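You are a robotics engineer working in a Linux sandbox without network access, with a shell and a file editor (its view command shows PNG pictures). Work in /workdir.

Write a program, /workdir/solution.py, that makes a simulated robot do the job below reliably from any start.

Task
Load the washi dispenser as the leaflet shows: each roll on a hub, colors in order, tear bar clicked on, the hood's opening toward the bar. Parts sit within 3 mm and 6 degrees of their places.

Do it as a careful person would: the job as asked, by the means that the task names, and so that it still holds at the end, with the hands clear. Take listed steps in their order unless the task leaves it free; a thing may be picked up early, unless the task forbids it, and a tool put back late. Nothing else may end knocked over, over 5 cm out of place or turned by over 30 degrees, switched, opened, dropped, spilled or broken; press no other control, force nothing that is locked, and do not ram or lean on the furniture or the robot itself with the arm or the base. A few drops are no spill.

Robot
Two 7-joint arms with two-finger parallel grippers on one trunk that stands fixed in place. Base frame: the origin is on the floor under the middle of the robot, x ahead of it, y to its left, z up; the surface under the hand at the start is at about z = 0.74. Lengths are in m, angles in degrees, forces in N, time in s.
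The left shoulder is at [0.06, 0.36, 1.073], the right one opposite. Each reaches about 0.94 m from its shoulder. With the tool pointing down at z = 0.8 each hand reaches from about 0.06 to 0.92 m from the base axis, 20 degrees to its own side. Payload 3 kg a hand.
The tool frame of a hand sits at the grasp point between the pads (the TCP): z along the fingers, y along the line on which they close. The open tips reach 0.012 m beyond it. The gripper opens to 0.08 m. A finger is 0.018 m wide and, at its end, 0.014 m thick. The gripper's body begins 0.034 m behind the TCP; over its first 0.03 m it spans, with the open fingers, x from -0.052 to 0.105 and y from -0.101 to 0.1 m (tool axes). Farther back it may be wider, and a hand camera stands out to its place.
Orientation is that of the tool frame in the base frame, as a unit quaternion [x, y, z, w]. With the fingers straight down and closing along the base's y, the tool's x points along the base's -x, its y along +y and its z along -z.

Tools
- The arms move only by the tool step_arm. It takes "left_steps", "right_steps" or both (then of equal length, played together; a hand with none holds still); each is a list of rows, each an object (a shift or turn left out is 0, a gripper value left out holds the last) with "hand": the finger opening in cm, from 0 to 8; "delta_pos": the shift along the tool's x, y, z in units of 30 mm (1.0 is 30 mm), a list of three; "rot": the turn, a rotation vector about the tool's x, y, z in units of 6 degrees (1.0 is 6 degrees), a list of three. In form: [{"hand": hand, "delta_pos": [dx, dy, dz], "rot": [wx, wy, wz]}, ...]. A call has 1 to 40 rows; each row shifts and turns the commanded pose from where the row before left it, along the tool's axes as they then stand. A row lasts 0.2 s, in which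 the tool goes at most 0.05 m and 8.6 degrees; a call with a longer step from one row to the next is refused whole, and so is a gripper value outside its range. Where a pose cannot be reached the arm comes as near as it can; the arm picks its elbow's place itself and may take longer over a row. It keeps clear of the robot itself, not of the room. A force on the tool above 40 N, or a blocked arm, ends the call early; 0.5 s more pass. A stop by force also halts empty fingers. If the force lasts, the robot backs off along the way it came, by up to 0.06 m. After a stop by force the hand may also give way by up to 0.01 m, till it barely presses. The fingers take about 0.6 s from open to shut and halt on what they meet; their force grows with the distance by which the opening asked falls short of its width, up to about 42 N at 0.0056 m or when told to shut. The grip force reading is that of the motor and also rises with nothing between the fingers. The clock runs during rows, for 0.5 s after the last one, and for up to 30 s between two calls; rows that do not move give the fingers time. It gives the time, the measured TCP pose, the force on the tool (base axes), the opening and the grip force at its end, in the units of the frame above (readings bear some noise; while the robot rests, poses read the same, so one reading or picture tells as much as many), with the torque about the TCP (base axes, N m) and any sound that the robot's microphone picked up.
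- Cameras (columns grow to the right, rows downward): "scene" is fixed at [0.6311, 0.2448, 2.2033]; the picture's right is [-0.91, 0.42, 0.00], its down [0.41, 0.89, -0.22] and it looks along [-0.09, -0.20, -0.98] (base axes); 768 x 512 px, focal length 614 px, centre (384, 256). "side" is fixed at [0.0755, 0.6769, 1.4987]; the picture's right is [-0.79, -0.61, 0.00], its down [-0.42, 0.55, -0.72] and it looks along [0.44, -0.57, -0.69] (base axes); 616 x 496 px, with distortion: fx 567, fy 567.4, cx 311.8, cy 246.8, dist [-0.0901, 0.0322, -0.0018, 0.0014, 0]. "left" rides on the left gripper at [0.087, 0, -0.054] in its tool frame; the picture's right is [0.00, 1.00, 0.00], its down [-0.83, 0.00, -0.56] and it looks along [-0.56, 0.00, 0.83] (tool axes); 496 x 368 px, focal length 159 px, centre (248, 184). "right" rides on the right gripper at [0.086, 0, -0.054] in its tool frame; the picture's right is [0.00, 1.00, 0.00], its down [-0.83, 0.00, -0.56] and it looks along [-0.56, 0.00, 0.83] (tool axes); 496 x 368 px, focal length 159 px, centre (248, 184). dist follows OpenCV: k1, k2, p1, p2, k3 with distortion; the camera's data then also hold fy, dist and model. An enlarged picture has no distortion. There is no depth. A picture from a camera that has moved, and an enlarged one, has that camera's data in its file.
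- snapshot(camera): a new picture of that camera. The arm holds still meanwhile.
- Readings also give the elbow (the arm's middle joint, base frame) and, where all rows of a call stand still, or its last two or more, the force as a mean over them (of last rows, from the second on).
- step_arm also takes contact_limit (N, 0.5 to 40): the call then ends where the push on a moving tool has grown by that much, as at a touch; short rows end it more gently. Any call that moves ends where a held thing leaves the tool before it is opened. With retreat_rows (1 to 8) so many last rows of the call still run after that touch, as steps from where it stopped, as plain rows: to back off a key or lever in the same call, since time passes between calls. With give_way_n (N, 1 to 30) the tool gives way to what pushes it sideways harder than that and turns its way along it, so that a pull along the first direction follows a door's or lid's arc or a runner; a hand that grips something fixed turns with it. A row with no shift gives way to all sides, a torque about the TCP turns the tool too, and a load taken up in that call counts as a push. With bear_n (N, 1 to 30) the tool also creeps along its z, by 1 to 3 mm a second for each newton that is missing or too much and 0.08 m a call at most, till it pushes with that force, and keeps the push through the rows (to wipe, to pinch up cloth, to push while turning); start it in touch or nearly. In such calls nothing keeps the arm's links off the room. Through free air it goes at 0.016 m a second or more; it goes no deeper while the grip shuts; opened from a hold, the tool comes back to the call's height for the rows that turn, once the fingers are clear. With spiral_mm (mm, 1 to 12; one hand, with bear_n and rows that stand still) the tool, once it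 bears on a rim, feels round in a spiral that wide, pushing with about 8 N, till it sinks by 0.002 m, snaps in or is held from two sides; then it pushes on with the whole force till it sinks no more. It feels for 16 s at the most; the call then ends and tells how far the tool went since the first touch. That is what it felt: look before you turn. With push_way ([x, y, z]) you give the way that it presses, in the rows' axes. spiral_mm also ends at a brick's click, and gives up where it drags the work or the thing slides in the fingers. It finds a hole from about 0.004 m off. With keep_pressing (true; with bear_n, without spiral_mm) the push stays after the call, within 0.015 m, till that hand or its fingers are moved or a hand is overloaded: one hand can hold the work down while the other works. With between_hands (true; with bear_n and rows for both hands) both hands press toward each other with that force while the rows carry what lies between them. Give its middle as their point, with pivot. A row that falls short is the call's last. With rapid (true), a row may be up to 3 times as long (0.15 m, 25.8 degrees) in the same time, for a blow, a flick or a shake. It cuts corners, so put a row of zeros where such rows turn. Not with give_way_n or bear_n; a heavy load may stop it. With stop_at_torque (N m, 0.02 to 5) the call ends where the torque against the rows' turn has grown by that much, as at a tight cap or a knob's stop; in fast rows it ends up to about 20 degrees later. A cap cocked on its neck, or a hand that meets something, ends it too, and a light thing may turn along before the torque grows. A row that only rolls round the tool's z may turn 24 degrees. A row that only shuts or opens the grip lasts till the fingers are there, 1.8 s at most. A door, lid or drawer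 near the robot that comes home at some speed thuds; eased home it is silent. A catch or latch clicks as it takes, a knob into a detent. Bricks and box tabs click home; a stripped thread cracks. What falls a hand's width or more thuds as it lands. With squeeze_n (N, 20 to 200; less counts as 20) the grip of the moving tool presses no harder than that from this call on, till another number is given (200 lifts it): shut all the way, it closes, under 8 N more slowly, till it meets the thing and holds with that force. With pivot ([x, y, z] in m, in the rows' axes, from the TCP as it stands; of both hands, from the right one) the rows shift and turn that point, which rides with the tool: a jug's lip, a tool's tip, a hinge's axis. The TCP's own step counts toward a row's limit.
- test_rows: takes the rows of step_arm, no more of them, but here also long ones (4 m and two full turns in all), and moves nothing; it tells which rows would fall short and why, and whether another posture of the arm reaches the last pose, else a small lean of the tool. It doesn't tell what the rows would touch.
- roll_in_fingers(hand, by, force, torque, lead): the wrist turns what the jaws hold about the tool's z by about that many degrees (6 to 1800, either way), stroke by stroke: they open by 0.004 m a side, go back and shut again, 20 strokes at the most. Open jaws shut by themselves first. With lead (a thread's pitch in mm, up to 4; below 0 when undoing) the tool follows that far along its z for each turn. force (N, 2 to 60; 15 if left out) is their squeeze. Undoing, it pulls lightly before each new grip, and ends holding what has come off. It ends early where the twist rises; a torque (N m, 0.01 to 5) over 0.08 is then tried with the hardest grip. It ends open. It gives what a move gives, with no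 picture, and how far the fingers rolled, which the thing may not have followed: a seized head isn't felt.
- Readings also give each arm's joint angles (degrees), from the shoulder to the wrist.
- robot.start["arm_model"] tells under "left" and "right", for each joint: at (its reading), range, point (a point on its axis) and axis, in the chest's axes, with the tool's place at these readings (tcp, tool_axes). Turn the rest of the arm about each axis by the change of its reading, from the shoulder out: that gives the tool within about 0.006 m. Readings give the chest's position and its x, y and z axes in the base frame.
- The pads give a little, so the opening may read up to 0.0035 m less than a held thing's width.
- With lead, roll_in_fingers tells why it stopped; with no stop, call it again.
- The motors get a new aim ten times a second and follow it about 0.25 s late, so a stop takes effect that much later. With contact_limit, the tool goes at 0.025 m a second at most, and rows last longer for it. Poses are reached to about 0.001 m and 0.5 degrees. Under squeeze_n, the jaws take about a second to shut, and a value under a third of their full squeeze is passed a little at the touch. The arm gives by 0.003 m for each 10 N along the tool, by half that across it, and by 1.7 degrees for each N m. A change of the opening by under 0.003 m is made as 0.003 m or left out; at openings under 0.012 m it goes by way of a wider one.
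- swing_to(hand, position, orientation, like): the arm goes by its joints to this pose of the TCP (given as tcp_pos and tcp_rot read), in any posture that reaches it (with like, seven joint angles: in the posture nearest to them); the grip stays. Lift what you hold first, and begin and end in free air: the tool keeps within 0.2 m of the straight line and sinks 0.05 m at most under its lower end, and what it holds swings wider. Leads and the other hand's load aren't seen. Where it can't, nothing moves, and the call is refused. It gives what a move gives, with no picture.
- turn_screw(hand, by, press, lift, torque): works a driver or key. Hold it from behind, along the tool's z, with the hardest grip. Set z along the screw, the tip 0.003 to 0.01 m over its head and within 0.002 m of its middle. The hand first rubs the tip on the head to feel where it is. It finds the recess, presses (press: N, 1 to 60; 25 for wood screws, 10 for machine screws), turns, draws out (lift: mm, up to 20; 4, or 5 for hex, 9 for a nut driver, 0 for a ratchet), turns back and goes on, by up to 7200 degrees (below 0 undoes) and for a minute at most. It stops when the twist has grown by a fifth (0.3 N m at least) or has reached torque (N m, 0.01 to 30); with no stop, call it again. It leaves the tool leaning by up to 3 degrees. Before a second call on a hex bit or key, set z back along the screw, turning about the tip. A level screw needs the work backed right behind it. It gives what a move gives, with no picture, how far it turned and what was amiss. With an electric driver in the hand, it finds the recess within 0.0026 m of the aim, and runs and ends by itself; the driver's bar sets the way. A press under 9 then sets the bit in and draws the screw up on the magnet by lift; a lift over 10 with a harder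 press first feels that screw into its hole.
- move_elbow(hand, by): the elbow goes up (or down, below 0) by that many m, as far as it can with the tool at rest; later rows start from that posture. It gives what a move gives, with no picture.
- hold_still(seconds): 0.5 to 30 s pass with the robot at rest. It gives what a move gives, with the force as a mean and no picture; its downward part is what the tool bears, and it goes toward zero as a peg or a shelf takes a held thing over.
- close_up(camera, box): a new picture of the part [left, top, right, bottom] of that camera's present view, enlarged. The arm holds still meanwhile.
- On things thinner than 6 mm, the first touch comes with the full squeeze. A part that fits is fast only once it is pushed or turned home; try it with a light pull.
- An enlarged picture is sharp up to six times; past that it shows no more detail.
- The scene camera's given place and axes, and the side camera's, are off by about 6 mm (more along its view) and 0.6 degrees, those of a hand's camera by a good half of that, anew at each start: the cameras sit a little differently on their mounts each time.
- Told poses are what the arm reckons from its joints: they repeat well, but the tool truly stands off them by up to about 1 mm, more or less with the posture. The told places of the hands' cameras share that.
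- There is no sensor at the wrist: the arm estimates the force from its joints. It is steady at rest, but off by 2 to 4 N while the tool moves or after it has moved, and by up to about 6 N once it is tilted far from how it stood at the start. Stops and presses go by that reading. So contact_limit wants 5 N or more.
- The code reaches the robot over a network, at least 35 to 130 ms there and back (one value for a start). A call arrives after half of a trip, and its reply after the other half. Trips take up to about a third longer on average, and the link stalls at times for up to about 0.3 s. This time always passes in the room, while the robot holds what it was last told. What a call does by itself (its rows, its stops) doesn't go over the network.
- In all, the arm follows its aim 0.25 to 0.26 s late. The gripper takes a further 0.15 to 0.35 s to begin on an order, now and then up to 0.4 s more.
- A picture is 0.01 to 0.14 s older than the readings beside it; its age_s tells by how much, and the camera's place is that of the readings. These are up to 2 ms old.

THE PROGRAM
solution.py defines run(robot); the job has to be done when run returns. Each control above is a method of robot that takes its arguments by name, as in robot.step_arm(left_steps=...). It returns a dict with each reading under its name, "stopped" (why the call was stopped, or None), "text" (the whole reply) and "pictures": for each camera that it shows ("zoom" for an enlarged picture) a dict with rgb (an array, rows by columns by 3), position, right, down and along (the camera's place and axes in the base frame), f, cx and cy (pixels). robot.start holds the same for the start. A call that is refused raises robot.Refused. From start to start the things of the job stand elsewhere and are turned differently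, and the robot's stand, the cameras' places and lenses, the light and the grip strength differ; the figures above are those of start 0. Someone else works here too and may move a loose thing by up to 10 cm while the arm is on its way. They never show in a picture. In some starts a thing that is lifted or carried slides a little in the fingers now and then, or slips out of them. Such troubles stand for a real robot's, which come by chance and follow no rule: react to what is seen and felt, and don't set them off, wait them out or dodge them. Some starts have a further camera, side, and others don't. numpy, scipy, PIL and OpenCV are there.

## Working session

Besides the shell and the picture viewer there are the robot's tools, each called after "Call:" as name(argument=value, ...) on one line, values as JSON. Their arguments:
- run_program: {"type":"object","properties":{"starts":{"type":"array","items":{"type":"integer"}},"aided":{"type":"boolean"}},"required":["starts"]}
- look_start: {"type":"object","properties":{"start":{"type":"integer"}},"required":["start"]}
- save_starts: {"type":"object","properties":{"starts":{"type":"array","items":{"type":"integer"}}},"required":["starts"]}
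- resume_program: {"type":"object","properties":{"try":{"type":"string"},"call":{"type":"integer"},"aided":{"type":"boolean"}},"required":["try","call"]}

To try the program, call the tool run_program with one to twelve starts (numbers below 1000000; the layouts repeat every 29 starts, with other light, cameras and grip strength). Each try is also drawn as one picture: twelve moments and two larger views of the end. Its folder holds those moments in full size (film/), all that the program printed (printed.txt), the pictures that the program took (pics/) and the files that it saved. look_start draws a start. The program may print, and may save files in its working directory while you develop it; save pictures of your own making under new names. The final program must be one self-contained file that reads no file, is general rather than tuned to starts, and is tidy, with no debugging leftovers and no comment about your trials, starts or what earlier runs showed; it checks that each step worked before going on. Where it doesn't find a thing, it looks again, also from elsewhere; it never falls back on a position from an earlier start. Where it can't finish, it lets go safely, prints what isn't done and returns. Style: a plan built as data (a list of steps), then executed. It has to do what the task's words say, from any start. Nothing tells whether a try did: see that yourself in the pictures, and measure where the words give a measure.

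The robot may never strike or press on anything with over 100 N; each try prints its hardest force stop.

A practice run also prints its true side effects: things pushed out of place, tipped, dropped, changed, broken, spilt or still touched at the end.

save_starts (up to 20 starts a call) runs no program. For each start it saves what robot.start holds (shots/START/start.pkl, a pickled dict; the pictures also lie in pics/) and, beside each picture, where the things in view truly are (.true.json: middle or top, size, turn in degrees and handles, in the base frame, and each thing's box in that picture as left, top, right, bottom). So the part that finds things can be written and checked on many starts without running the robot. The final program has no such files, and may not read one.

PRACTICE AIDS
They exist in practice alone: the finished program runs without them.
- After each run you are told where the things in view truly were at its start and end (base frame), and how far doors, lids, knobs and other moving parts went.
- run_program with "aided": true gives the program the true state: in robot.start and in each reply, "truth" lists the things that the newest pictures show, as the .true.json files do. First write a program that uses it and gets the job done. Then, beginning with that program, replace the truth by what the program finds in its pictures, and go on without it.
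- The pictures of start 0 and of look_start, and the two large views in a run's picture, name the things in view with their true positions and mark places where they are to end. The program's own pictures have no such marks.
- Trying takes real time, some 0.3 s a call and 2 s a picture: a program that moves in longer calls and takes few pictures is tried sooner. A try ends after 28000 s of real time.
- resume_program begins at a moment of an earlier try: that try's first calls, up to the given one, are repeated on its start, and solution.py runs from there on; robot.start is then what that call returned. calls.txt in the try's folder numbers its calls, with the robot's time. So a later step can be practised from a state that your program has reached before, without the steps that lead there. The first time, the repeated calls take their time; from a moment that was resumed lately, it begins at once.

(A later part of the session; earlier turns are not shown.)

```bash
cd /workdir; cat src/a_geometry.py src/b_shapes.py src/c_vision.py
```

```text
"""Loads the washi dispenser as its leaflet shows.

Every part is found by fitting the edges of its known shape to the pictures of the two hand
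cameras. Each roll gets its hub while it lies flat, is passed to the other hand to stand it
on edge, and is lowered into its bay; the tear bar and the hood follow.
Poses are 4 x 4 matrices in the robot's base frame, in metres; shapes are given in millimetres.
"""
import collections
import contextlib
import copy
import dataclasses
import functools
import itertools

import cv2
import numpy as np
from numpy.lib.stride_tricks import sliding_window_view
from scipy.ndimage import median_filter
from scipy.optimize import linear_sum_assignment
from scipy.spatial import ConvexHull
from scipy.spatial.transform import Rotation

MM = 0.001
TABLE_Z = 0.74
BOARD_Z = TABLE_Z + 9 * MM
UP = np.array([0.0, 0.0, 1.0])


class Trouble(Exception):
    """An action did not work out; the step is tried again after a new look."""


# ---------------------------------------------------------------- poses

def shift(x=0.0, y=0.0, z=0.0):
    pose = np.eye(4)
    pose[:3, 3] = x, y, z
    return pose


def spin(vector):
    """The turn by a rotation vector in radians."""
    pose = np.eye(4)
    pose[:3, :3] = Rotation.from_rotvec(vector).as_matrix()
    return pose


def turn(axis, degrees):
    return spin(np.radians(degrees) * np.eye(3)['xyz'.index(axis)])


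def turns(axis, *degrees):
    return np.array([turn(axis, a) for a in degrees])


def inverse(pose):
    return np.linalg.inv(pose)


def apply(pose, points):
    """Points carried by one pose, or by each pose of a stack."""
    points = np.asarray(points, float)
    origin = pose[..., :3, 3] if points.ndim == 1 else pose[..., None, :3, 3]
    return points @ np.swapaxes(pose[..., :3, :3], -1, -2) + origin


def unit(vectors):
    return vectors / np.maximum(np.linalg.norm(vectors, axis=-1, keepdims=True), 1e-12)


def wrap(degrees):
    return (degrees + 180) % 360 - 180


def ramp(values, low, high):
    return np.clip((values - low) / (high - low), 0, 1)


def angle(a, b):
    return np.degrees(np.arccos(np.clip(np.sum(unit(a) * unit(b), axis=-1), -1, 1)))


def swing(a, b):
    """The shortest turn that takes direction a to direction b."""
    return spin(unit(np.cross(a, b)) * np.radians(angle(a, b)))


def apart(a, b):
    """Distance and angle between two poses."""
    turned = Rotation.from_matrix(a[:3, :3].T @ b[:3, :3]).magnitude()
    return np.linalg.norm(a[:3, 3] - b[:3, 3]), np.degrees(turned)


def moved(pose, change):
    """The pose shifted, and turned about its own origin, by six numbers in base axes."""
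    result = spin(change[3:]) @ pose
    result[:3, 3] = pose[:3, 3] + change[:3]
    return result


def change_between(pose, goal):
    turned = Rotation.from_matrix(goal[:3, :3] @ pose[:3, :3].T).as_rotvec()
    return np.concatenate([goal[:3, 3] - pose[:3, 3], turned])


def heading(pose):
    return np.degrees(np.arctan2(pose[1, 0], pose[0, 0]))


def tilt(poses):
    return angle(poses[..., :3, 2], UP)


def on_board(pose):
    return shift(*pose[:2, 3], BOARD_Z) @ turn('z', heading(pose))


def raised(pose, height):
    return shift(z=height) @ pose


FINGERS_DOWN = turn('y', 180)


def tool_at(position, yaw=0.0, pitch=0.0):
    """Fingers down with the camera looking along yaw; a pitch above zero lifts the camera."""
    return shift(*position) @ turn('z', yaw) @ turn('y', pitch) @ FINGERS_DOWN


# ---------------------------------------------------------------- shapes

def box(xs, ys, zs):
    return np.array(list(itertools.product(xs, ys, zs)), float)


def both(value):
    return -value, value


def ring(radius, z, x=0.0, y=0.0, sides=40):
    a = np.linspace(0, 2 * np.pi, sides + 1)
    return np.column_stack([x + radius * np.cos(a), y + radius * np.sin(a), np.full_like(a, z)])


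def lathe(*profile, **place):
    """Corners of a turned solid, from (radius, z) pairs."""
    return np.vstack([ring(radius, z, **place)[1:] for radius, z in profile])


def frame(xs, ys, z):
    return box(xs, ys, [z])[[0, 1, 3, 2, 0]]


def edges_of(corners):
    """The edges of a convex solid: both ends and the normals of the two faces that meet there."""
    hull = ConvexHull(corners)
    for i, (triangle, neighbours) in enumerate(zip(hull.simplices, hull.neighbors)):
        for k, j in enumerate(neighbours):
            first, second = hull.equations[i, :3], hull.equations[j, :3]
            if j > i and first @ second < 0.9999:
                yield (*corners[np.delete(triangle, k)], first, second)


class Solids:
    """A union of convex solids, kept as the planes of their faces and as probes along their edges."""

    def __init__(self, solids):
        faces = [np.unique(ConvexHull(corners * MM).equations.round(6), axis=0) for corners in solids]
        self.starts = np.cumsum([0] + [len(planes) for planes in faces[:-1]])
        self.normals, self.offsets = np.vstack(faces)[:, :3], np.vstack(faces)[:, 3]
        self.corners = np.vstack(solids) * MM
        self.probes = np.vstack([self.corners] + [np.linspace(a, b, 2 + int(np.linalg.norm(b - a) / 7))[1:-1] * MM
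                                                  for corners in solids for a, b, _, _ in edges_of(corners)])
        self.low, self.high = self.corners.min(axis=0), self.corners.max(axis=0)
        self.middle = (self.low + self.high) / 2
        self.radius = np.linalg.norm(self.corners - self.middle, axis=1).max()

    def distance(self, points):
        """A lower bound of each point's distance; below zero inside."""
        return np.maximum.reduceat(points @ self.normals.T + self.offsets, self.starts, axis=-1).min(axis=-1)

    def gap(self, other, placed):
        """The distance to other solids that are placed so in the frame of these."""
        rough = np.linalg.norm(apply(placed, other.middle) - self.middle) - self.radius - other.radius
        if rough > 0.035:
            return rough
        return min(self.distance(apply(placed, other.probes)).min(),
                   other.distance(apply(inverse(placed), self.probes)).min())

    def hide(self, points, eye):
        """Tells which points a solid hides from the eye."""
        hidden, ways, way = np.zeros(len(points), bool), unit(points - eye), self.middle - eye
        near = np.linalg.norm(np.cross(ways, way), axis=1) < self.radius
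        at_point = points[near] @ self.normals.T + self.offsets + 0.15 * MM
        at_eye = self.normals @ eye + self.offsets + 0.15 * MM
        rate = at_eye - at_point
        crossing = -at_point / np.where(rate == 0, 1e-12, rate)
        enters = np.maximum.reduceat(np.where(rate < 0, crossing, 0), self.starts, axis=-1)
        leaves = np.minimum.reduceat(np.where(rate >= 0, crossing, 2), self.starts, axis=-1)
        hidden[near] = ((enters < leaves) & (leaves < 1)).any(axis=-1)
        return hidden


class Shape:
    """What a thing looks like (points along its edges) and the room it takes (its bulk)."""

    def __init__(self, solids, marks=(), bulk=None, step=2.5, turned=False):
        self.turned = turned
        self.solids = Solids(solids)
        self.bulk = Solids(bulk or solids)
        self.middle, self.radius = self.bulk.middle, self.bulk.radius
        edges = [edge for corners in solids for edge in edges_of(corners)]
        edges += [(a, b, np.zeros(3), np.zeros(3)) for line in marks for a, b in zip(line, line[1:])]
        samples, due = [], 0.0
        for a, b, first, second in edges:
            due += min(np.linalg.norm(np.subtract(b, a)) / step, 30)
            count, due = int(due), due % 1
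            samples += [[np.add(a, np.subtract(b, a) * (i + 0.5) / count) * MM,
                         unit(np.subtract(b, a, dtype=float)), first, second] for i in range(count)]
        samples = np.array(samples)
        points, _, first, second = np.swapaxes(samples, 0, 1)
        inside = [self.solids.distance(points + 0.1 * MM * way) < -0.01 * MM
                  for way in (first + second, first - second, second - first)]
        seam = ~inside[0] & (inside[1] | inside[2]) & (np.sum(first * second, axis=1) < 0.5)
        self.points, self.tangents, self.first, self.second = np.swapaxes(samples[~seam], 0, 1)
        self.sharp = np.sum(self.first * self.second, axis=1) < 0.7

    def surroundings(self, pose, margin):
        """The corners of a box that leaves this margin around the shape."""
        return apply(pose, box(*zip(self.bulk.low - margin, self.bulk.high + margin)))

    def outline(self, eye):
        """The edge points that can be seen from a place in the shape's own frame."""
        facing = [np.sum((eye - self.points) * normals, axis=1) >= 0 for normals in (self.first, self.second)]
        index = np.flatnonzero(np.where(self.sharp, facing[0] | facing[1], facing[0] != facing[1]))
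        return index[~self.solids.hide(self.points[index], eye)]


BAY_PITCH, AXLE_Y, AXLE_Z, BAY_COUNT = 32.55, 8.2, 39.5, 5
PEG_X, RAIL_Y, RAIL_Z, PLATE_Z = 72.1, -37.0, 25.5, 11.0
BAYS = [shift((i - BAY_COUNT // 2) * BAY_PITCH * MM, AXLE_Y * MM, AXLE_Z * MM) @ turn('y', 90) @ turn('z', 180)
        for i in range(BAY_COUNT)]
TAPE = lathe((23.05, -8.05), (23.05, 8.05))


@functools.lru_cache(maxsize=None)
def base_shape(*filled_bays):
    """Origin under the plate's middle, x along the row of bays, the tear bar's rail toward -y."""
    plate = box(both(96.9), both(45), (0, PLATE_Z))
    rail = box(both(81.9), np.add(RAIL_Y, both(5.8)), (PLATE_Z, RAIL_Z))
    horn = [(3.5, PLATE_Z), (18.0, PLATE_Z), (13.15, 44.8), (11.05, 48.8), (6.0, 48.8), (3.5, 44.8)]
    slot = np.add(AXLE_Y, both(3.5))
    posts = []
    for x in (np.arange(BAY_COUNT + 1) - BAY_COUNT / 2) * BAY_PITCH:
        xs = np.add(x, both(5.33))
        posts += [np.vstack([box(xs, [AXLE_Y + side * y], [z]) for y, z in horn]) for side in both(1)]
        posts += [box(xs, slot, (PLATE_Z, 36.5)), box(np.add(x, both(0.95)), slot, (36.5, 45.7))]
    lugs = [box((side * 79.5, side * 86.7), np.add(AXLE_Y, both(26.1)), (PLATE_Z, 18.6)) for side in both(1)]
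    pegs = [lathe((2.5, RAIL_Z), (2.5, 31.7), (1.4, 33.7), x=x, y=RAIL_Y, sides=12) for x in both(PEG_X)]
    rolls = [apply(BAYS[i], TAPE * MM) / MM for i in filled_bays]
    return Shape([plate, rail] + posts + lugs + pegs + rolls, bulk=[plate, rail, np.vstack(posts)] + pegs, step=3.0)


def hub_solids(lift=0.0):
    """Origin in the hub's middle, z along its axle toward the flange."""
    profiles = [[(17.55, 8.5), (17.55, 10.05)], [(13.4, -8), (14.57, -6.4), (14.57, 8.5)],
                [(5.1, -10), (5.1, -8)], [(2.3, -14.5), (3, -13.7), (3, 13.7), (2.3, 14.5)]]
    return [lathe(*profile) + [0, 0, lift] for profile in profiles]


def roll_shape(hub_lift=None):
    """A roll about its middle, bare or with a hub whose middle lies that far above its own."""
    bulk = [lathe((23.5, -8), (23.5, 8), sides=12)]
    marks = [ring(radius, z) for radius in (14.9, 16.5) for z in both(8.05)]
    if hub_lift is None:
        return Shape([TAPE], marks, bulk, step=1.5, turned=True)
    return Shape([TAPE] + hub_solids(hub_lift), marks, bulk + [HUB_BULK + [0, 0, hub_lift]], step=1.5, turned=True)


def bar_shape():
    """Origin under the bar's middle, x along it."""
    body = box(both(82), both(6), (0, 9))
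    ridge = np.vstack([box(both(66.2), both(3), [9]), box(both(66.2), [0], [12.3])])
    return Shape([body, ridge], [ring(2.95, z, x, sides=16) for x in both(PEG_X) for z in (0, 9)], step=0.6)


HOOD_X, HOOD_Y, HOOD_Z, HOOD_TOP = 90.5, 30.0, 57.0, 72.5


def hood_shape():
    """Origin under the hood's middle, x along it, the opening toward -y. Only its handle is opaque."""
    x, y, z = HOOD_X, HOOD_Y, HOOD_Z
    handle = box(both(21.4), both(5.9), (z, HOOD_TOP))
    hem = [(78, -y, 0), (x, -y, 0), (x, y, 0), (-x, y, 0), (-x, -y, 0), (-78, -y, 0),
           (-78, -y, 33.8), (78, -y, 33.8), (78, -y, 0)]
    corners = [box([a], [b], (0, z)) for a in both(x) for b in both(y)]
    return Shape([handle], [frame(both(x), both(y), z), hem] + corners,
                 [handle, box(both(x), both(y), (0, z))], step=1.5)


BOARD_X, BOARD_Y = 380.0, 150.0


def board_shape():
    """Origin in the middle of the board's top, x toward the robot's right, with its nests and rests."""
    slab = box(both(BOARD_X), both(BOARD_Y), (-9, 0))
    nests = [box(np.add(x, both(15)), np.add(y, both(15)), (0, 9))
             for x, y in ((164, -96), (240, -96), (316, -96), (202, -26), (278, -26))]
    rests = [box(np.add(x, both(4.5)), np.add(80, both(20.5)), (0, 8)) for x in (201, 291)]
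    return Shape([slab] + nests + rests, [frame(both(375), both(145), 0)], nests + rests, step=8.0)


def leaflet_shape():
    """Origin in the middle of the sheet's foot, x to the right, y up the sheet, z toward the reader."""
    sheet = box(both(210), (0, 297), (-1, 0))
    marks = [frame(both(200), (8, 269), 0), frame(both(200), (94.5, 181.5), 0)[1:], box([0], (8, 269), [0]),
             frame((26.5, 174), (11.5, 79.5), 0)] + [box([x], (94.5, 269), [0]) for x in both(100)]
    stand = np.vstack([sheet, box(both(210), [100], [-175])])
    return Shape([sheet], marks, [stand], step=6.0)


@functools.lru_cache(maxsize=None)
def finger_solids(opening_mm):
    """Both fingers in the tool frame."""
    inner = opening_mm / 2
    sections = ((9, 14, 12), (9, 14.5, -5), (10.5, 25, -21), (10.5, 26, -34))
    return Solids([np.vstack([box(both(x), (side * inner, side * (inner + y)), [z]) for x, y, z in pair])
                   for side in both(1) for pair in (sections[:2], sections[1:])])


def palm_solids():
    """The rest of the gripper in the tool frame: its body, cable box, camera and wrist."""
    body, cable_box = box(both(23), both(103), (-34, -100)), box((-52, -20), both(16), (-45, -80))
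    camera = np.vstack([box([x], both(23), [z]) for x, z in ((95, -47), (108, -68), (80, -95), (20, -100), (20, -75))])
    return Solids([body, cable_box, camera, lathe((46, -105), (55, -230), sides=12)])


PALM = palm_solids()
HUB_BULK = lathe((2.3, -14.5), (14.6, -7), (17.6, 8.5), (17.6, 10), (2.3, 14.5), sides=12)
HUB = Shape(hub_solids(), bulk=[HUB_BULK], step=1.5, turned=True)
ROLL, ROLL_ON_HUB, ROLL_WITH_HUB_UP = roll_shape(), roll_shape(-0.5), roll_shape(6.5)
BASE, BAR, HOOD, BOARD, LEAFLET = base_shape(), bar_shape(), hood_shape(), board_shape(), leaflet_shape()


# ---------------------------------------------------------------- fitting shapes to pictures

DIRECTIONS, PIXEL_NOISE = 8, 2.5
# Per point: pixels off its edge, their growth with its shift, how well it agrees; then the share that agrees.
Match = collections.namedtuple('Match', 'misfit slope agrees share')
Fit = collections.namedtuple('Fit', 'pose share evidence')


def gradients(image, blur):
    smooth = cv2.GaussianBlur(np.float32(image), (0, 0), blur)
    return [cv2.Sobel(smooth, cv2.CV_32F, 1 - axis, axis, scale=1 / 8) for axis in (0, 1)]


def noise_floor(gx, gy):
    """The gradient at which an edge begins to stand out of the grain."""
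< truncated 49 characters >* gx + gy * gy, axis=-1))), 1.5)


def sample(image, pixels):
    x, y = np.float32(pixels[..., 0] - 0.5), np.float32(pixels[..., 1] - 0.5)
    return cv2.remap(image, x, y, cv2.INTER_LINEAR, borderMode=cv2.BORDER_REPLICATE)


class View:
    """A picture with the pose of its camera and the (solids, pose) pairs that may stand in its way."""

    def __init__(self, picture, correction, hands=()):
        self.rgb = np.float32(picture['rgb'][..., :3])
        self.size = np.array(self.rgb.shape[1::-1], float)
        self.focal, self.centre = picture['f'], np.array([picture['cx'], picture['cy']])
        told = shift(*picture['position'])
        axes = np.transpose([picture['right'], picture['down'], picture['along']])
        told[:3, :3] = Rotation.from_matrix(axes).as_matrix()
        self.pose = told @ correction
        self.eye = self.pose[:3, 3]
        self.hands = self.blockers = list(hands)
        self.gx, self.gy = gradients(self.rgb, 0.8)
        self.floor = noise_floor(self.gx, self.gy)

    def behind(self, blockers):
        """The same view with these things, besides the hands, standing in its way."""
        view = copy.copy(self)
        view.blockers = self.hands + blockers
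        return view

    def project(self, points):
        local = apply(inverse(self.pose), points)
        return self.centre + self.focal * local[..., :2] / np.maximum(local[..., 2:], 1e-3)

    def sees(self, points):
        pixels = self.project(points)
        seen = np.all((pixels > 3) & (pixels < self.size - 3), axis=-1)
        for solids, pose in self.blockers:
            back = inverse(pose)
            seen &= ~solids.hide(apply(back, points), apply(back, self.eye))
        return seen

    def colours(self, points):
        return sample(self.rgb, self.project(points)[None])[0]

    def edges_near(self, points, tangents, reach):
        """For points of a model: the nearest like edge in the picture, its normal and its strength."""
        pixels = self.project(points)
        along = unit(self.project(points + 1e-4 * tangents) - pixels)
        normals = along @ [[0, 1], [-1, 0]]
        spread = np.clip(reach * self.focal / np.linalg.norm(points - self.eye, axis=1), 1.5, 16)[:, None]
        widest = int(1.5 * spread.max()) + 1
        steps = np.arange(-widest, widest + 1)
        probes = pixels[:, None] + steps[:, None] * normals[:, None]
        gx, gy = sample(self.gx, probes), sample(self.gy, probes)
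        across, aslant = (np.linalg.norm(gx * way[:, :1, None] + gy * way[:, 1:, None], axis=-1)
                          for way in (np.float32(normals), np.float32(along)))
        before, here, after = across[:, :-2], across[:, 1:-1], across[:, 2:]
        strength = here ** 2 / (here ** 2 + 6 * aslant[:, 1:-1] ** 2 + self.floor ** 2)
        strength *= (here >= before) & (here > after)
        offsets = steps[1:-1] + np.clip(0.5 * (before - after) / np.minimum(before - 2 * here + after, -1e-6), -1, 1)
        best = np.argmax(strength * here ** 0.25 * np.exp(-0.5 * (offsets / spread) ** 2), axis=1)
        rows = np.arange(len(points))
        return pixels + offsets[rows, best, None] * normals, normals, strength[rows, best]

    def match(self, points, tangents, reach):
        """How the points of a model lie to the edges in the picture."""
        if len(points) == 0:
            return Match(np.zeros(0), np.zeros((0, 3)), np.zeros(0), 0.0)
        found, normals, strength = self.edges_near(points, tangents, reach)
        misfit = np.sum((self.project(points) - found) * normals, axis=1)
        local = apply(inverse(self.pose), points)
        depth = np.maximum(local[:, 2:], 1e-3)
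        slope = np.column_stack([normals, -np.sum(normals * local[:, :2] / depth, axis=1)]) * self.focal / depth
        allowed = np.maximum(0.5 * reach * np.linalg.norm(slope, axis=1), 0.7)
        agrees = strength / (1 + (misfit / allowed) ** 2) ** 2
        # Taken over both directions of the picture, so that a single straight edge counts for little.
        agreeing, possible = (normals.T * agrees) @ normals, normals.T @ normals + np.eye(2)
        share = np.sqrt(abs(np.linalg.det(agreeing)) / np.linalg.det(possible))
        return Match(misfit, slope @ self.pose[:3, :3].T, agrees, share)


class Chart:
    """A square of a picture as if seen from straight above, true for things at its centre's height."""

    def __init__(self, view, centre, half, cell):
        self.view, self.centre, self.cell = view, np.array(centre, float), cell
        self.count = int(half / cell)
        size = 2 * self.count + 1
        fine = (np.stack(np.meshgrid(*[np.arange(2 * size)] * 2), axis=-1) - 0.5) / 2
        self.rgb = cv2.resize(sample(view.rgb, view.project(self.places(fine))), (size, size),
                              interpolation=cv2.INTER_AREA)
        self.points = self.places(np.stack(np.meshgrid(*[np.arange(size)] * 2), axis=-1))
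        pixels = view.project(self.points)
        self.shown = np.all((pixels > 2) & (pixels < view.size - 2), axis=-1)

    def places(self, cells):
        flat = (cells - self.count) * self.cell
        return self.centre + np.concatenate([flat, 0 * flat[..., :1]], axis=-1)

    def cells(self, points):
        eye = self.view.eye
        stretch = (self.centre[2] - eye[2]) / np.minimum(points[..., 2:] - eye[2], -1e-3)
        return (eye + (points - eye) * stretch - self.centre)[..., :2] / self.cell + self.count

    def edge_maps(self):
        """For each direction, how near and how clear an edge of that direction is."""
        gx, gy = gradients(self.rgb, 0.6)
        floor = noise_floor(gx[self.shown], gy[self.shown]) if self.shown.any() else 1
        maps = []
        for a in np.arange(DIRECTIONS) * np.pi / DIRECTIONS:
            along, across = (np.sum((gx * np.cos(b) + gy * np.sin(b)) ** 2, axis=-1) for b in (a, a + np.pi / 2))
            strength = np.float32(across / (across + 6 * along + 4 * floor ** 2) * self.shown)
            maps.append(cv2.GaussianBlur(strength, (0, 0), 0.8))
        return np.array(maps)

    def votes(self, windows, shape, pose):
        """How well the shape's edges match the chart's, for each shift of the pose over its level."""
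        index = shape.outline(apply(inverse(pose), self.view.eye))
        total, span = len(index), windows.shape[-1] // 2
        index = index[np.linspace(0, total - 1, min(total, 200)).astype(int)]
        points = apply(pose, shape.points[index])
        cells = self.cells(points)
        way = self.cells(points + 1e-4 * shape.tangents[index] @ pose[:3, :3].T) - cells
        direction = np.round(np.arctan2(way[:, 1], way[:, 0]) / np.pi * DIRECTIONS).astype(int) % DIRECTIONS
        x, y = np.clip(np.round(cells).astype(int) - span, 0, windows.shape[1] - 1).T
        return windows[direction, y, x].sum(axis=0) * np.sqrt(total) / max(len(index), 1)


def slide(shape, views, guesses, reach, count):
    """Slides each guessed pose over its level, by up to the reach; gives the best matches."""
    cell = max(np.clip(shape.radius / 90, 0.6 * MM, 4 * MM), reach / 70)
    middles = apply(np.array(guesses), shape.middle)
    centre, span = middles.mean(axis=0), int(reach / cell)
    half = reach + 1.4 * shape.radius + np.abs(middles - centre).max() + 5 * cell
    charts = [Chart(view, centre, half, cell) for view in views]
    windows = [sliding_window_view(chart.edge_maps(), (2 * span + 1,) * 2, axis=(1, 2)) for chart in charts]
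    matches = []
    for pose in guesses:
        votes = sum(chart.votes(window, shape, pose) for chart, window in zip(charts, windows))
        row, column = np.unravel_index(np.argmax(votes), votes.shape)
        matches.append((votes[row, column], shift((column - span) * cell, (row - span) * cell) @ pose))
    return [pose for _, pose in sorted(matches, key=lambda match: -match[0])[:count]]


def stiffness(millimetres, degrees, axes=np.eye(4)):
    """The weight of a belief about a pose, from how far it may be off along and about the given axes."""
    spread = np.concatenate([np.broadcast_to(millimetres, 3) * MM, np.radians(np.broadcast_to(degrees, 3))])
    turned = np.kron(np.eye(2), axes[:3, :3])
    return turned @ np.diag(spread ** -2.0) @ turned.T


FLAT, LOOSE = stiffness((50, 50, 0.3), (0.1, 0.1, 20)), stiffness((30, 30, 5), 8)


def refine(shape, views, pose, belief, reach=2 * MM):
    """Draws a pose onto the edges in the views."""
    start = pose
    for width in np.concatenate([np.geomspace(reach, 0.8 * MM, 7), [0.8 * MM] * 3]):
        normal, pull, found, count = belief.copy(), belief @ change_between(pose, start), 0, 0
        for view in views:
            index = shape.outline(apply(inverse(pose), view.eye))
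            index = index[view.sees(apply(pose, shape.points[index]))]
            points = apply(pose, shape.points[index])
            match = view.match(points, shape.tangents[index] @ pose[:3, :3].T, width)
            jacobian = np.hstack([match.slope, np.cross(points - pose[:3, 3], match.slope)])
            weighted = jacobian.T * match.agrees / PIXEL_NOISE ** 2
            normal += weighted @ jacobian
            pull -= weighted @ match.misfit
            found, count = found + match.share * len(points), count + len(points)
        pose = moved(pose, 1.3 * np.linalg.solve(normal, pull))
    return Fit(pose, found / max(count, 60), found - 0.13 * count)


def strongest(fits):
    return max(fits, key=lambda fit: fit.evidence)


def best_fit(shape, views, guesses, reach, belief=LOOSE, tries=4):
    """The best pose of a shape within reach of the guessed ones."""
    return strongest(refine(shape, views, pose, belief, max(2 * MM, shape.radius / 35))
                     for pose in slide(shape, views, guesses, reach, tries))


def search(shape, views, pose, millimetres, degrees, axes=None):
    """The best pose within so much of a rough one (degrees about its own or other axes): widely, then closely."""
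    axes = pose if axes is None else axes
    draws = np.random.default_rng(0).uniform(-1, 1, (120, 4))
    belief, fits, around = stiffness(millimetres, np.multiply(degrees, 0.6), axes), [], pose
    for scale in (1.0, 0.4):
        middle = shift(*apply(around, shape.middle))
        vectors = scale * np.radians(degrees) * draws[:, 1:] @ axes[:3, :3].T
        guesses = [raised(middle @ spin(vector) @ inverse(middle) @ around, scale * millimetres * MM * height)
                   for height, vector in zip(draws[:, 0], vectors)]
        fits.append(best_fit(shape, views, [around] + guesses, (3 + scale * millimetres) * MM, belief))
        around = fits[0].pose
    fit = strongest(fits)
    if shape.turned:
        fit.pose[:3, :3] = (swing(pose[:3, 2], fit.pose[:3, 2]) @ pose)[:3, :3]
    return fit


def calibrate(sightings):
    """How a camera sits on its mount, from (camera pose, seen pose) pairs of one thing lying on the board."""
    flat = on_board(sightings[0][1])
    normal, pull, weight = np.zeros((12, 12)), np.zeros(12), stiffness(0.3, 0.15)
    normal[:6, :6], normal[6:, 6:] = FLAT, stiffness((2.5, 2.5, 4), 0.3)
    for camera, seen in sightings:
        jacobian = np.hstack([np.eye(6), -np.kron(np.eye(2), camera[:3, :3])])
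        jacobian[:3, 9:] = -np.cross(camera[:3, :3].T, seen[:3, 3] - camera[:3, 3]).T
        normal += jacobian.T @ weight @ jacobian
        pull += jacobian.T @ weight @ change_between(flat, seen)
    change = np.linalg.solve(normal, pull)
    return moved(np.eye(4), change[6:]), moved(flat, change[:6])


# ---------------------------------------------------------------- colours

def table_colour(chart):
    """The colour of the table, which is the bright part of the chart."""
    colours = chart.rgb[chart.shown]
    light = colours.sum(axis=1)
    return np.median(colours[light >= np.percentile(light, 60)], axis=0)


def mintness(rgb):
    red, green, blue = np.moveaxis(rgb, -1, 0)
    return ramp((green - red) / (green + 0.2), 0.05, 0.2) * ramp(green / (blue + 0.05), 0.7, 0.85)


def vividness(rgb):
    return cv2.dilate(ramp(np.ptp(rgb, axis=-1), 0.38, 0.6), np.ones((5, 5)))


def whiteness(rgb):
    return ramp(rgb.min(axis=-1), 0.4, 0.8) * (0.4 + 0.6 * ramp(rgb[..., 2] - 0.5 * rgb[..., 0], 0.5, 0.7))


def oddness(rgb):
    """How much a spot that isn't wood differs from what lies around it, both ways."""
    gaps = [np.linalg.norm(rgb - median_filter(rgb, size), axis=-1) for size in ((55, 1, 1), (1, 55, 1))]
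    return ramp(np.minimum(*gaps), 0.04, 0.25) * ramp(rgb[..., 2] / (rgb[..., 0] + 0.01), 0.75, 0.9)


def hue(colours):
    """The hue, in degrees, of the more vivid half of these colours."""
    vivid = np.ptp(colours, axis=1)
    red, green, blue = np.median(colours[vivid >= np.median(vivid)], axis=0)
    return np.degrees(np.arctan2(np.sqrt(3) * (green - blue), 2 * red - green - blue))


def spots(chart, likeness, allowed, length, width, count):
    """Where a patch of this size stands out most in a likeness map: (strength, place) each."""
    headings = np.arange(0, 180, 5 if length > 2 * width else 180)
    reach = int((length + width + 24) * MM / chart.cell / 2)
    x, y = np.meshgrid(*[np.arange(-reach, reach + 1) * chart.cell / MM] * 2)
    responses = []
    for a in np.radians(headings):
        beyond = np.maximum(np.abs(x * np.cos(a) + y * np.sin(a)) - length / 2,
                            np.abs(y * np.cos(a) - x * np.sin(a)) - width / 2)
        inner, outer = beyond < 0, (beyond > 3) & (beyond < 11)
        responses.append(cv2.filter2D(np.float32(likeness), -1, inner / inner.sum() - 0.7 * outer / outer.sum()))
    strength, found = np.max(responses, axis=0) * allowed, []
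    for _ in range(count):
        cell = np.unravel_index(np.argmax(strength), strength.shape)
        found.append((strength[cell], chart.points[cell]))
        strength = strength * (np.linalg.norm(chart.points - chart.points[cell], axis=-1) > 0.028)
    return found


def holes_show(views, pose):
    """How clearly the tear bar's dark holes show on the face that this pose has on top."""
    z = 9 if pose[2, 2] > 0 else 0
    contrasts = []
    for view, x in itertools.product(views, both(PEG_X)):
        def brightness(radius, dx, dy):
            return np.median(view.colours(apply(pose, ring(radius, z, x + dx, dy, sides=8) * MM)))

        if view.sees(apply(pose, ring(5, z, x, sides=4) * MM)).all():
            contrasts.append(max(1 - brightness(1, dx, dy) / max(brightness(4.4, dx, dy), 1)
                                 for dx, dy in itertools.product(range(-3, 4), range(-1, 2))))
    return np.median(contrasts) if contrasts else 0


def hem_shows(view, pose, side):
    """How clearly the hood's long wall on this side shows a lower edge."""
    points = apply(pose, box(np.linspace(-68, 68, 60), [side * HOOD_Y], [0]) * MM)
    points = points[view.sees(points)]
    agrees = view.match(points, np.tile(pose[:3, 0], (len(points), 1)), 2.5 * MM).agrees
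    return agrees.mean() if len(agrees) > 20 else np.nan
```

```bash
cd /workdir; cat src/d_arm.py src/e_parts.py src/f_bench.py
```

```text
# ---------------------------------------------------------------- arms

UPPER_ARM, FOREARM, FOREARM_BEND = 0.3266, 0.3928, np.radians(12.1)
WRIST_OFFSET, WRIST_TO_TCP = 0.088, 0.2104
TWIST_RANGE = (-209, 119)
ROW_SHIFT, ROW_TURN, MAX_ROWS = 0.03, 6.0, 40


class Arm:
    """One arm with its gripper and camera. Moves start from the measured pose."""

    def __init__(self, robot, side):
        self.robot, self.side = robot, side
        self.sign = 1 if side == 'left' else -1
        self.shoulder = np.add(robot.start['arm_model'][side]['point'][1], robot.start['chest position'])
        self.load = self.grasp = None
        self.sounds = []
        self.read(robot.start)
        self.lens = View(robot.start['pictures'][side], np.eye(4))
        self.mount = inverse(self.pose) @ self.lens.pose
        self.correction, self.calibrated = np.eye(4), False
        self.rest = tool_at([0.55, self.sign * 0.6, TABLE_Z + 0.31])

    def read(self, reply):
        self.pose = shift(*reply[self.side + '_tcp_pos'])
        self.pose[:3, :3] = Rotation.from_quat(reply[self.side + '_tcp_rot']).as_matrix()
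        self.width = reply[self.side + '_width']
        self.joints = reply[self.side + '_joint angles']
        self.stopped = reply.get('stopped')
        self.sounds += [line for line in reply.get('text', '').splitlines() if line.startswith('heard')]
        if self.load:
            self.load.pose = self.pose @ inverse(self.grasp)

    def posture(self, poses):
        """With the elbow up: the reach to spare, the bend of the wrist and its last joint's angle."""
        x, y, z = (poses[..., :3, i] for i in range(3))
        knuckle = poses[..., :3, 3] - WRIST_TO_TCP * z
        forearm = knuckle - self.shoulder
        for _ in range(5):
            out = unit(forearm - np.sum(forearm * z, axis=-1, keepdims=True) * z)
            line = knuckle - WRIST_OFFSET * out - self.shoulder
            length = np.linalg.norm(line, axis=-1)
            cosine = (FOREARM ** 2 + length ** 2 - UPPER_ARM ** 2) / (2 * FOREARM * length)
            slope = np.arcsin(line[..., 2] / length) - np.arccos(np.clip(cosine, -1, 1)) - FOREARM_BEND
            forearm = unit(line * [1, 1, 0]) * np.cos(slope)[..., None] + UP * np.sin(slope)[..., None]
        twist = self.sign * np.degrees(np.arctan2(-np.sum(out * y, axis=-1), -np.sum(out * x, axis=-1)))
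        middle = np.mean(TWIST_RANGE)
        return UPPER_ARM + FOREARM - length, angle(forearm, z), middle + wrap(twist - middle)

    def strain(self, poses):
        """The cost of holding the tool at these poses; infinite where they are out of reach."""
        spare, bend, twist = self.posture(poses)
        slack = np.minimum(twist - TWIST_RANGE[0], TWIST_RANGE[1] - twist)
        cost = (np.clip(1 - spare / 0.05, 0, None) ** 2 * 4 + np.clip(1 - slack / 40, 0, None) ** 2 * 3
                + np.clip(1 - bend / 30, 0, None) ** 2 * 6)
        return np.where((spare > 0.003) & (slack > 6) & (bend > 8), cost, np.inf)

    def _angles(self, pose, twist=None):
        """A pose's yaw, wound the way that keeps the last joint within its range, and its lean after that."""
        yaw = heading(swing(pose[:3, 2], -UP) @ pose @ FINGERS_DOWN)
        lean = turn('z', -yaw) @ pose @ FINGERS_DOWN
        twist = self.posture(pose)[2] if twist is None else twist
        line = pose[:3, 3] - self.shoulder
        expected = self.sign * twist + np.degrees(np.arctan2(line[1], line[0]))
        return Rotation.from_matrix(lean[:3, :3]).as_rotvec(), expected + wrap(yaw - expected)

    def poses_along(self, path, step, swivel):
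        poses = [self.pose]
        lean, yaw = self._angles(self.pose, self.joints[6])
        for goal in path:
            start = poses[-1]
            goal_lean, goal_yaw = self._angles(goal)
            distance, turned = apart(start, goal)
            if distance < 0.15 and turned < 20:
                goal_yaw = yaw + wrap(goal_yaw - yaw)
            turned = np.hypot(goal_yaw - yaw, np.degrees(np.linalg.norm(goal_lean - lean))) * 1.1
            count = int(np.ceil(max(distance / step, turned / swivel, 1)))
            for t in np.arange(1, count + 1) / count:
                poses.append(shift(*(start[:3, 3] + t * (goal[:3, 3] - start[:3, 3])))
                             @ turn('z', yaw + t * (goal_yaw - yaw)) @ spin(lean + t * (goal_lean - lean)) @ FINGERS_DOWN)
            lean, yaw = goal_lean, goal_yaw
        return np.array(poses)

    def rows(self, path, step, swivel):
        poses = self.poses_along(path, step, swivel)
        return [{'delta_pos': (change[:3, 3] / ROW_SHIFT).tolist(),
                 'rot': (Rotation.from_matrix(change[:3, :3]).as_rotvec(degrees=True) / ROW_TURN).tolist()}
                for change in inverse(poses[:-1]) @ poses[1:]]

    def can_follow(self, path):
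        try:
            reply = self.robot.test_rows(**{self.side + '_steps': self.rows(path, 0.2, 30)[:MAX_ROWS]})
        except self.robot.Refused:
            return False
        return 'every row is in reach' in reply['text']

    def send(self, rows, **options):
        for first in range(0, len(rows), MAX_ROWS):
            self.read(self.robot.step_arm(**{self.side + '_steps': rows[first:first + MAX_ROWS]}, **options))
            if self.stopped:
                break

    def move(self, *path, opening=None):
        """Goes along the path through free air, more gently with a load."""
        rows = self.rows(path, 0.03 if self.load else 0.045, 8.0)
        if opening is not None:
            rows[0]['hand'] = 100 * opening
        self.send(rows)
        distance, turned = apart(self.pose, path[-1])
        if self.stopped or distance > 0.02 or turned > 5:
            raise Trouble(f'the {self.side} arm did not get where it was sent ({self.stopped})')

    def wound(self):
        """The shoulder's first and third joints can wind against each other until one is at its end."""
        return abs(self.joints[2]) > 40

    def unwind(self):
        """Swings back into the usual posture. At the place of rest that hardly moves the hand."""
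        line = self.pose[:3, 3] - self.shoulder
        usual = [-self.sign * np.degrees(np.arctan2(line[1], line[0])), 0, 0, 120, 0, 60, self.posture(self.pose)[2]]
        self.read(self.robot.swing_to(hand=self.side, position=self.pose[:3, 3].tolist(), like=np.array(usual).tolist(),
                                      orientation=Rotation.from_matrix(self.pose[:3, :3]).as_quat().tolist()))
        if self.wound():
            raise Trouble(f'the {self.side} arm does not unwind')

    def settle(self, goal, within=0.4 * MM):
        """Closes in on a pose nearby."""
        for _ in range(3):
            distance, turned = apart(self.pose, goal)
            if distance > within or turned > 0.35:
                self.move(goal)

    def feel(self, goal, force=8.0, step=0.005):
        """Goes slowly toward the goal until it touches something; tells how far short it ended."""
        self.send(self.rows([goal], step, 3.0), contact_limit=force)
        return apart(self.pose, goal)[0]

    def grip(self, opening, force=200):
        self.send([{'hand': 100 * opening}], squeeze_n=force)
        return self.width

    def parked(self):
        return apart(self.pose, self.rest)[0] < 0.02

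    def hand(self):
        return [(finger_solids(round(self.width / MM)), self.pose), (PALM, self.pose)]

    def look(self, points, other):
        """A view from the hand camera, enlarged to show these points (if any); the other hand may be in it."""
        size = self.lens.size
        seen = np.array([[0, 0], size])
        if points is not None:
            camera = self.pose @ self.mount @ self.correction
            seen = np.clip(self.lens.project(apply(self.lens.pose @ inverse(camera), points)), 0, size)
        half = size / 2 * np.clip(np.max(np.ptp(seen, axis=0) / size), 1 / 6, 1)
        middle = np.clip((seen.min(axis=0) + seen.max(axis=0)) / 2, half, size - half)
        reply = self.robot.close_up(camera=self.side, box=np.concatenate([middle - half, middle + half]).tolist())
        return View(reply['pictures']['zoom'], self.correction, self.hand() + other.hand())


# ---------------------------------------------------------------- the parts

def grasp_at(z, pitch=0.0, x=0.0):
    """The tool in a part's frame when the pads hold it at this place (mm), just above their tips."""
    return tool_at([x * MM, 0, z * MM], 0, pitch) @ shift(z=-6.5 * MM)


def grasp_above(z, pitch=0.0, x=0.0):
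    """The grasp whose lowest finger corner stays at this height (mm)."""
    return grasp_at(z + 5.5 * np.cos(np.radians(pitch)) + 9 * abs(np.sin(np.radians(pitch))), pitch, x)


def either_way(*degrees):
    return sorted({sign * value for value in degrees for sign in both(1)})


def lying(height, tilt_degrees, count):
    """Poses at this height (mm) over the table with this tilt, in so many headings."""
    return list(shift(z=TABLE_Z + height * MM) @ turns('z', *np.arange(count) * 360 / count) @ turn('x', tilt_degrees))


def tumbled(heights, tilts):
    """Poses of a round part at all these heights and tilts."""
    return [pose for height in heights for degrees in tilts
            for pose in lying(height, degrees, max(round(24 * np.sin(np.radians(degrees))), 1))]


def bar_rolled(degrees):
    return shift(z=4.5 * MM) @ turn('x', degrees) @ shift(z=-4.5 * MM)


@dataclasses.dataclass(eq=False)
class Kind:
    """How a sort of part is found and held."""
    shape: Shape
    likeness: object            # what makes it stand out from above ...
    patch: tuple                # ... as a patch of this length, width and height over the table (mm)
    guesses: list               # the ways it usually lies
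    doubt: tuple                # how far a first fit may be turned off, about the part's axes (degrees)
    least_share: float          # the share of its edges that a right fit finds
    spins: object = ()          # the turns that leave it as it was
    grasps: list = ()
    opening: float = 0.0
    widths: tuple = ()          # the range of openings with the part between the pads
    squeeze: float = 40.0
    rests: list = ()            # how it may be set down, with the cost of each way
    after_a_fall: list = ()     # further ways it may lie


ANY_SPIN = turns('z', *range(0, 360, 6))
ROLL_FROM_ABOVE = grasp_above(1)
ROLL_ON_EDGE = tool_at([0, 0, -10 * MM], 180, -90) @ shift(z=-4 * MM)
BAR_FROM_ABOVE = grasp_above(3.5)
BAR_BY_ITS_FACES = [bar_rolled(degrees) @ grasp_above(2.5, 0, x)
                    for degrees in (-90, 90, 180) for x in either_way(15, 30, 45, 60)]

BASES = Kind(BASE, mintness, (190, 90, 30), lying(5, 0, 72) + lying(13, 0, 72), (2, 2, 3), 0.27)
ROLLS = Kind(
    ROLL, vividness, (50, 50, 22), lying(17, 0, 1) + lying(17, 17, 8) + lying(32, 90, 16), (10, 10, 1), 0.45,
    ANY_SPIN, [grasp_above(-5, pitch) for pitch in either_way(0, 15, 30, 45, 60, 75)], 0.056, (0.041, 0.048), 30,
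    [(turn('y', a), abs(a) / 8) for a in either_way(0, 30)], tumbled((18, 32, 47, 62), (0, 20, 38, 56, 73, 90)))
HUBS = Kind(
    HUB, oddness, (30, 30, 25), tumbled((15, 23.5, 30), (0, 31, 55, 79, 105, 130, 163)), (25, 25, 1), 0.43, ANY_SPIN,
    [grasp_at(9.25, pitch) for pitch in either_way(0, 15, 30, 45, 56)]
    + [grasp_at(5, pitch) for pitch in either_way(70, 85, 100, 115)]
    + [grasp_at(-3, pitch) for pitch in either_way(90, 105, 120, 140, 160)], 0.044, (0.025, 0.037), 25,
    [(turn('y', a), abs(a) / 15) for a in either_way(31, 79, 110)],
    tumbled((42, 56, 70), (0, 31, 55, 79, 105, 130, 163)))
BARS = Kind(
    BAR, whiteness, (164, 12, 20), lying(12, 0, 90)[:45] + [pose @ bar_rolled(90) for pose in lying(14, 0, 90)],
    (8, 7, 3), 0.28, turns('z', 0, 180),
    [grasp_above(3, pitch, x) for pitch in either_way(0, 15, 30) for x in either_way(0, 30, 55)], 0.023, (0.008, 0.0145), 42,
    [(bar_rolled(a), abs(a) / 15) for a in either_way(0, 90)])
HOODS = Kind(
    HOOD, mintness, (42, 16, 75), lying(7, 0, 72)[:36], (9, 9, 4), 0.18, turns('z', 0),
    [turn('z', yaw) @ grasp_above(59.5, pitch) for yaw in (0, 180) for pitch in either_way(0, 15, 30)],
    0.025, (0.008, 0.0145), 42, [(np.eye(4), 0)])


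@dataclasses.dataclass(eq=False)
class Part:
    name: str
    kind: Kind
    seat: object = None         # its place in the frame of the dispenser's base
    pose: object = None         # None while it isn't found
    shape: Shape = None
    hue: float = 0.0            # of a roll: the colour that its bay asks for
    seen_hue: float = 0.0
    mounted: bool = False
    set_downs: tuple = ()       # where it has been laid down

    def __post_init__(self):
        self.shape = self.kind.shape

    def middle(self):
        return apply(self.pose, self.shape.middle)


# ---------------------------------------------------------------- the bench, and moving over it

HOVER = 0.055
Choice = collections.namedtuple('Choice', 'cost part arm grasp spin')


def hover(tools, height=HOVER):
    """Poses that far above these, along a way on which the open fingers pass what lies between them."""
    closing = tools[..., :3, 1]
    result = np.array(tools)
    result[..., :3, 3] += height * unit(UP - closing[..., 2:] * closing)
    return result


def lightest(costs, surcharge):
    """The least sum of a known cost and a surcharge that is dear to work out: (sum, index)."""
    best = np.inf, None
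    for i in np.argsort(costs):
        if costs[i] >= best[0]:
            break
        total = costs[i] + surcharge(i)
        if total < best[0]:
            best = total, i
    return best


def gap_to(obstacles, solids, pose):
    back = inverse(pose)
    return min((solids.gap(other, back @ place) for other, place in obstacles), default=1.0)


class Bench:
    """What is known of the things on the table, and where a hand can go among them."""

    def __init__(self, robot):
        self.arms = [Arm(robot, 'left'), Arm(robot, 'right')]
        self.board = self.leaflet = None
        self.base = Part('base', BASES)
        self.rolls = [Part(f'roll {number}', ROLLS, bay) for number, bay in enumerate(BAYS, 1)]
        self.hubs = [Part('hub', HUBS) for _ in BAYS]
        self.bar = Part('tear bar', BARS, shift(0, RAIL_Y * MM, RAIL_Z * MM))
        self.hood = Part('hood', HOODS, shift(0, AXLE_Y * MM, PLATE_Z * MM))
        self.parts = [self.base, *self.rolls, self.hood, self.bar, *self.hubs]
        self.surveys, self.up_to_date = 0, False
        self.mishaps = []

    def other(self, arm):
        return self.arms[1 - self.arms.index(arm)]

    def loads(self):
        return [arm.load for arm in self.arms if arm.load]

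    def place_base(self, pose):
        self.base.pose = on_board(pose)
        for part in self.parts:
            if part.mounted:
                part.pose = self.base.pose @ part.seat

    def things(self, but):
        fixtures = [(BOARD, self.board), (LEAFLET, self.leaflet)]
        return [(shape, pose) for shape, pose in fixtures + [(p.shape, p.pose) for p in self.parts if p not in but]
                if pose is not None]

    def obstacles(self, *but):
        return [(shape.bulk, pose) for shape, pose in self.things(but)]

    def focus(self, view, *subjects):
        """The view with everything but the subjects standing in its way."""
        return view.behind([(shape.solids, pose) for shape, pose in self.things(subjects) if shape is not BOARD])

    def look(self, arm, points, *subjects):
        return self.focus(arm.look(points, self.other(arm)), *subjects)

    def margin_on_board(self, points):
        """How far inside the board's outline these points lie."""
        local = apply(inverse(self.board), points)
        return np.minimum(BOARD_X * MM - np.abs(local[..., 0]), BOARD_Y * MM - np.abs(local[..., 1]))

    def height(self, points):
        """The height of these points over the board or the table."""
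        return points[..., 2] - np.where(self.margin_on_board(points) > -2 * MM, BOARD_Z, TABLE_Z)

    def sunk(self, part):
        """How far a part seems to lie below what it rests on, as it does when an arm's told pose is off."""
        corners = apply(part.pose, part.shape.solids.corners)
        floor = np.where(self.margin_on_board(corners) > 3 * MM, BOARD_Z, TABLE_Z)
        return np.clip((floor - corners[:, 2]).max(), 0, 5 * MM)

    def effort(self, arm, tools, opening):
        """The cost of coming down to these tool poses, as far as it doesn't depend on things nearby."""
        lean, slant = angle(tools[:, :3, 2], -UP), 90 - angle(tools[:, :3, 1], UP)
        costs = np.maximum(arm.strain(tools), arm.strain(hover(tools))) + (lean / 30) ** 2 + (slant / 9) ** 2
        for solids, least in ((finger_solids(round(opening / MM)), 1.2 * MM), (PALM, 6 * MM)):
            costs[self.height(apply(tools, solids.corners)).min(axis=-1) < least] = np.inf
        return np.where(lean < 62, costs + self.ill_luck(tools), np.inf)

    def ill_luck(self, tools):
        """A surcharge on poses like those at which something has gone wrong."""
        costs = np.zeros(len(tools))
        for mishap in self.mishaps:
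            near = np.linalg.norm(tools[:, :3, 3] - mishap[:3, 3], axis=-1) < 0.08
            turned = Rotation.from_matrix(mishap[:3, :3].T @ tools[:, :3, :3]).magnitude()
            costs += 3 * near * np.exp(-(turned / 0.4) ** 2)
        return costs

    @staticmethod
    def crowding(tool, opening, obstacles):
        """The cost of how near the hand comes to other things; infinite where it could touch them."""
        cost = 0
        for solids, least, ample in ((finger_solids(round(opening / MM)), 1.5, 8), (PALM, 5, 20)):
            gap = gap_to(obstacles, solids, tool) / MM
            if gap < least:
                return np.inf
            cost += 4 * ramp(gap, ample, least) ** 2
        return cost

    def easiest(self, arm, tools, opening, obstacles, costs=0.0):
        """Of these tool poses, the one that is best to go to: (cost, index)."""
        return lightest(costs + self.effort(arm, tools, opening), lambda i: self.crowding(tools[i], opening, obstacles))

    def choose(self, parts, arms, grasps, sequel, near=None):
        """The best way to take one of the parts, counting the cost of what is to follow; None if there is none."""
        choices = []
        for arm, grasp in itertools.product(arms, grasps):
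            follow_up = None
            for part in parts:
                tools = raised(part.pose, self.sunk(part)) @ part.kind.spins @ grasp
                costs = 0.0 if near is None else angle(tools[:, :3, 0], near[:3, 0]) / 15
                cost, i = self.easiest(arm, tools, part.kind.opening, self.obstacles(part), costs)
                if i is not None:
                    follow_up = sequel(arm, grasp) if follow_up is None else follow_up
                    choices.append(Choice(cost + follow_up, part, arm, grasp, part.kind.spins[i]))
        return min((choice for choice in choices if choice.cost < np.inf), key=lambda choice: choice.cost, default=None)

    def free_spots(self, *but):
        """Places on the board with room around them, best where both arms reach: (points, costs)."""
        points = apply(self.board, box(np.arange(-340, 341, 20), np.arange(-110, 111, 20), [4]) * MM)
        room = self.margin_on_board(points) + 0.01
        for solids, pose in self.obstacles(*but):
            room = np.minimum(room, solids.distance(apply(inverse(pose), points)))
        costs = np.where(room > 0.028, 5 * ramp(room, 0.075, 0.028) ** 2, np.inf)
        for arm in self.arms:
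            costs += np.minimum(arm.strain(np.array([tool_at(point + 0.05 * UP) for point in points])), 8)
        best = np.argsort(costs)[:24]
        return points[best], costs[best]

    def routes(self, arm, goal):
        for height in TABLE_Z + np.array([0.13, 0.19, 0.27]):
            up, over = (raised(pose, max(height - pose[2, 3], 0)) for pose in (arm.pose, goal))
            yield [up, over, goal]
            middle = (up[:3, 3] + over[:3, 3]) / 2
            for yaw in heading(goal @ FINGERS_DOWN), 0:
                yield [up, tool_at([min(middle[0], 0.5), middle[1], max(middle[2], height)], yaw), over, goal]

    def travel(self, arm, goal, opening=None, then=(), alone=True):
        """Takes a hand to the goal over everything on the table, with the other arm out of the way."""
        if alone:
            self.park(self.other(arm))
        obstacles = self.obstacles(arm.load) + self.other(arm).hand()
        bodies = [(finger_solids(round(max(opening or 0, arm.width) / MM)), np.eye(4)), (PALM, np.eye(4))]
        bodies += [(arm.load.shape.bulk, inverse(arm.grasp))] if arm.load else []

        def gap(tool):
            return min(gap_to(obstacles, solids, tool @ place) for solids, place in bodies)

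        needed = min(0.015, gap(arm.pose) - 2 * MM, gap(goal) - 2 * MM)
        routes = [(path, arm.poses_along(path, 0.02, 8.0)) for path in self.routes(arm, goal)]
        for path, poses in sorted(routes, key=lambda route: np.sum(arm.strain(route[1]) > 6)):
            if all(gap(pose) >= needed for pose in poses) and arm.can_follow([*path, *then]):
                return arm.move(*path, opening=opening)
        if arm.wound() and goal is not arm.rest:
            self.park(arm)
            return self.travel(arm, goal, opening, then, alone)
        self.mishaps.append(goal)
        raise Trouble(f'the {arm.side} arm has no way to its goal')

    def park(self, arm):
        if not arm.parked():
            self.travel(arm, arm.rest, alone=False)
        if arm.wound():
            arm.unwind()

    def go_and_see(self, arm, target, yaw):
        """Brings a hand camera to where it looks down on the target, as nearly along this yaw as it can."""
        options = box(range(-90, 91, 15), either_way(0, 12, 24), either_way(0, 15))
        views = np.array([tool_at(target, yaw + turned, pitch) @ turn('x', roll) for turned, pitch, roll in options])
        distances = np.array([0.11, 0.15, 0.2])
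        tools = np.concatenate([views @ shift(0.02, 0, -distance) for distance in distances])
        costs = np.add.outer(distances / 0.04, (options[:, 0] / 25) ** 2).ravel()
        costs[apply(tools, finger_solids(80).corners)[..., 2].min(axis=-1) < BOARD_Z + 0.09] = np.inf
        _, i = self.easiest(arm, tools, 0.08, self.obstacles(), costs)
        if i is None:
            raise Trouble(f'the {arm.side} arm has no place to look from')
        self.travel(arm, tools[i], 0.08)
```

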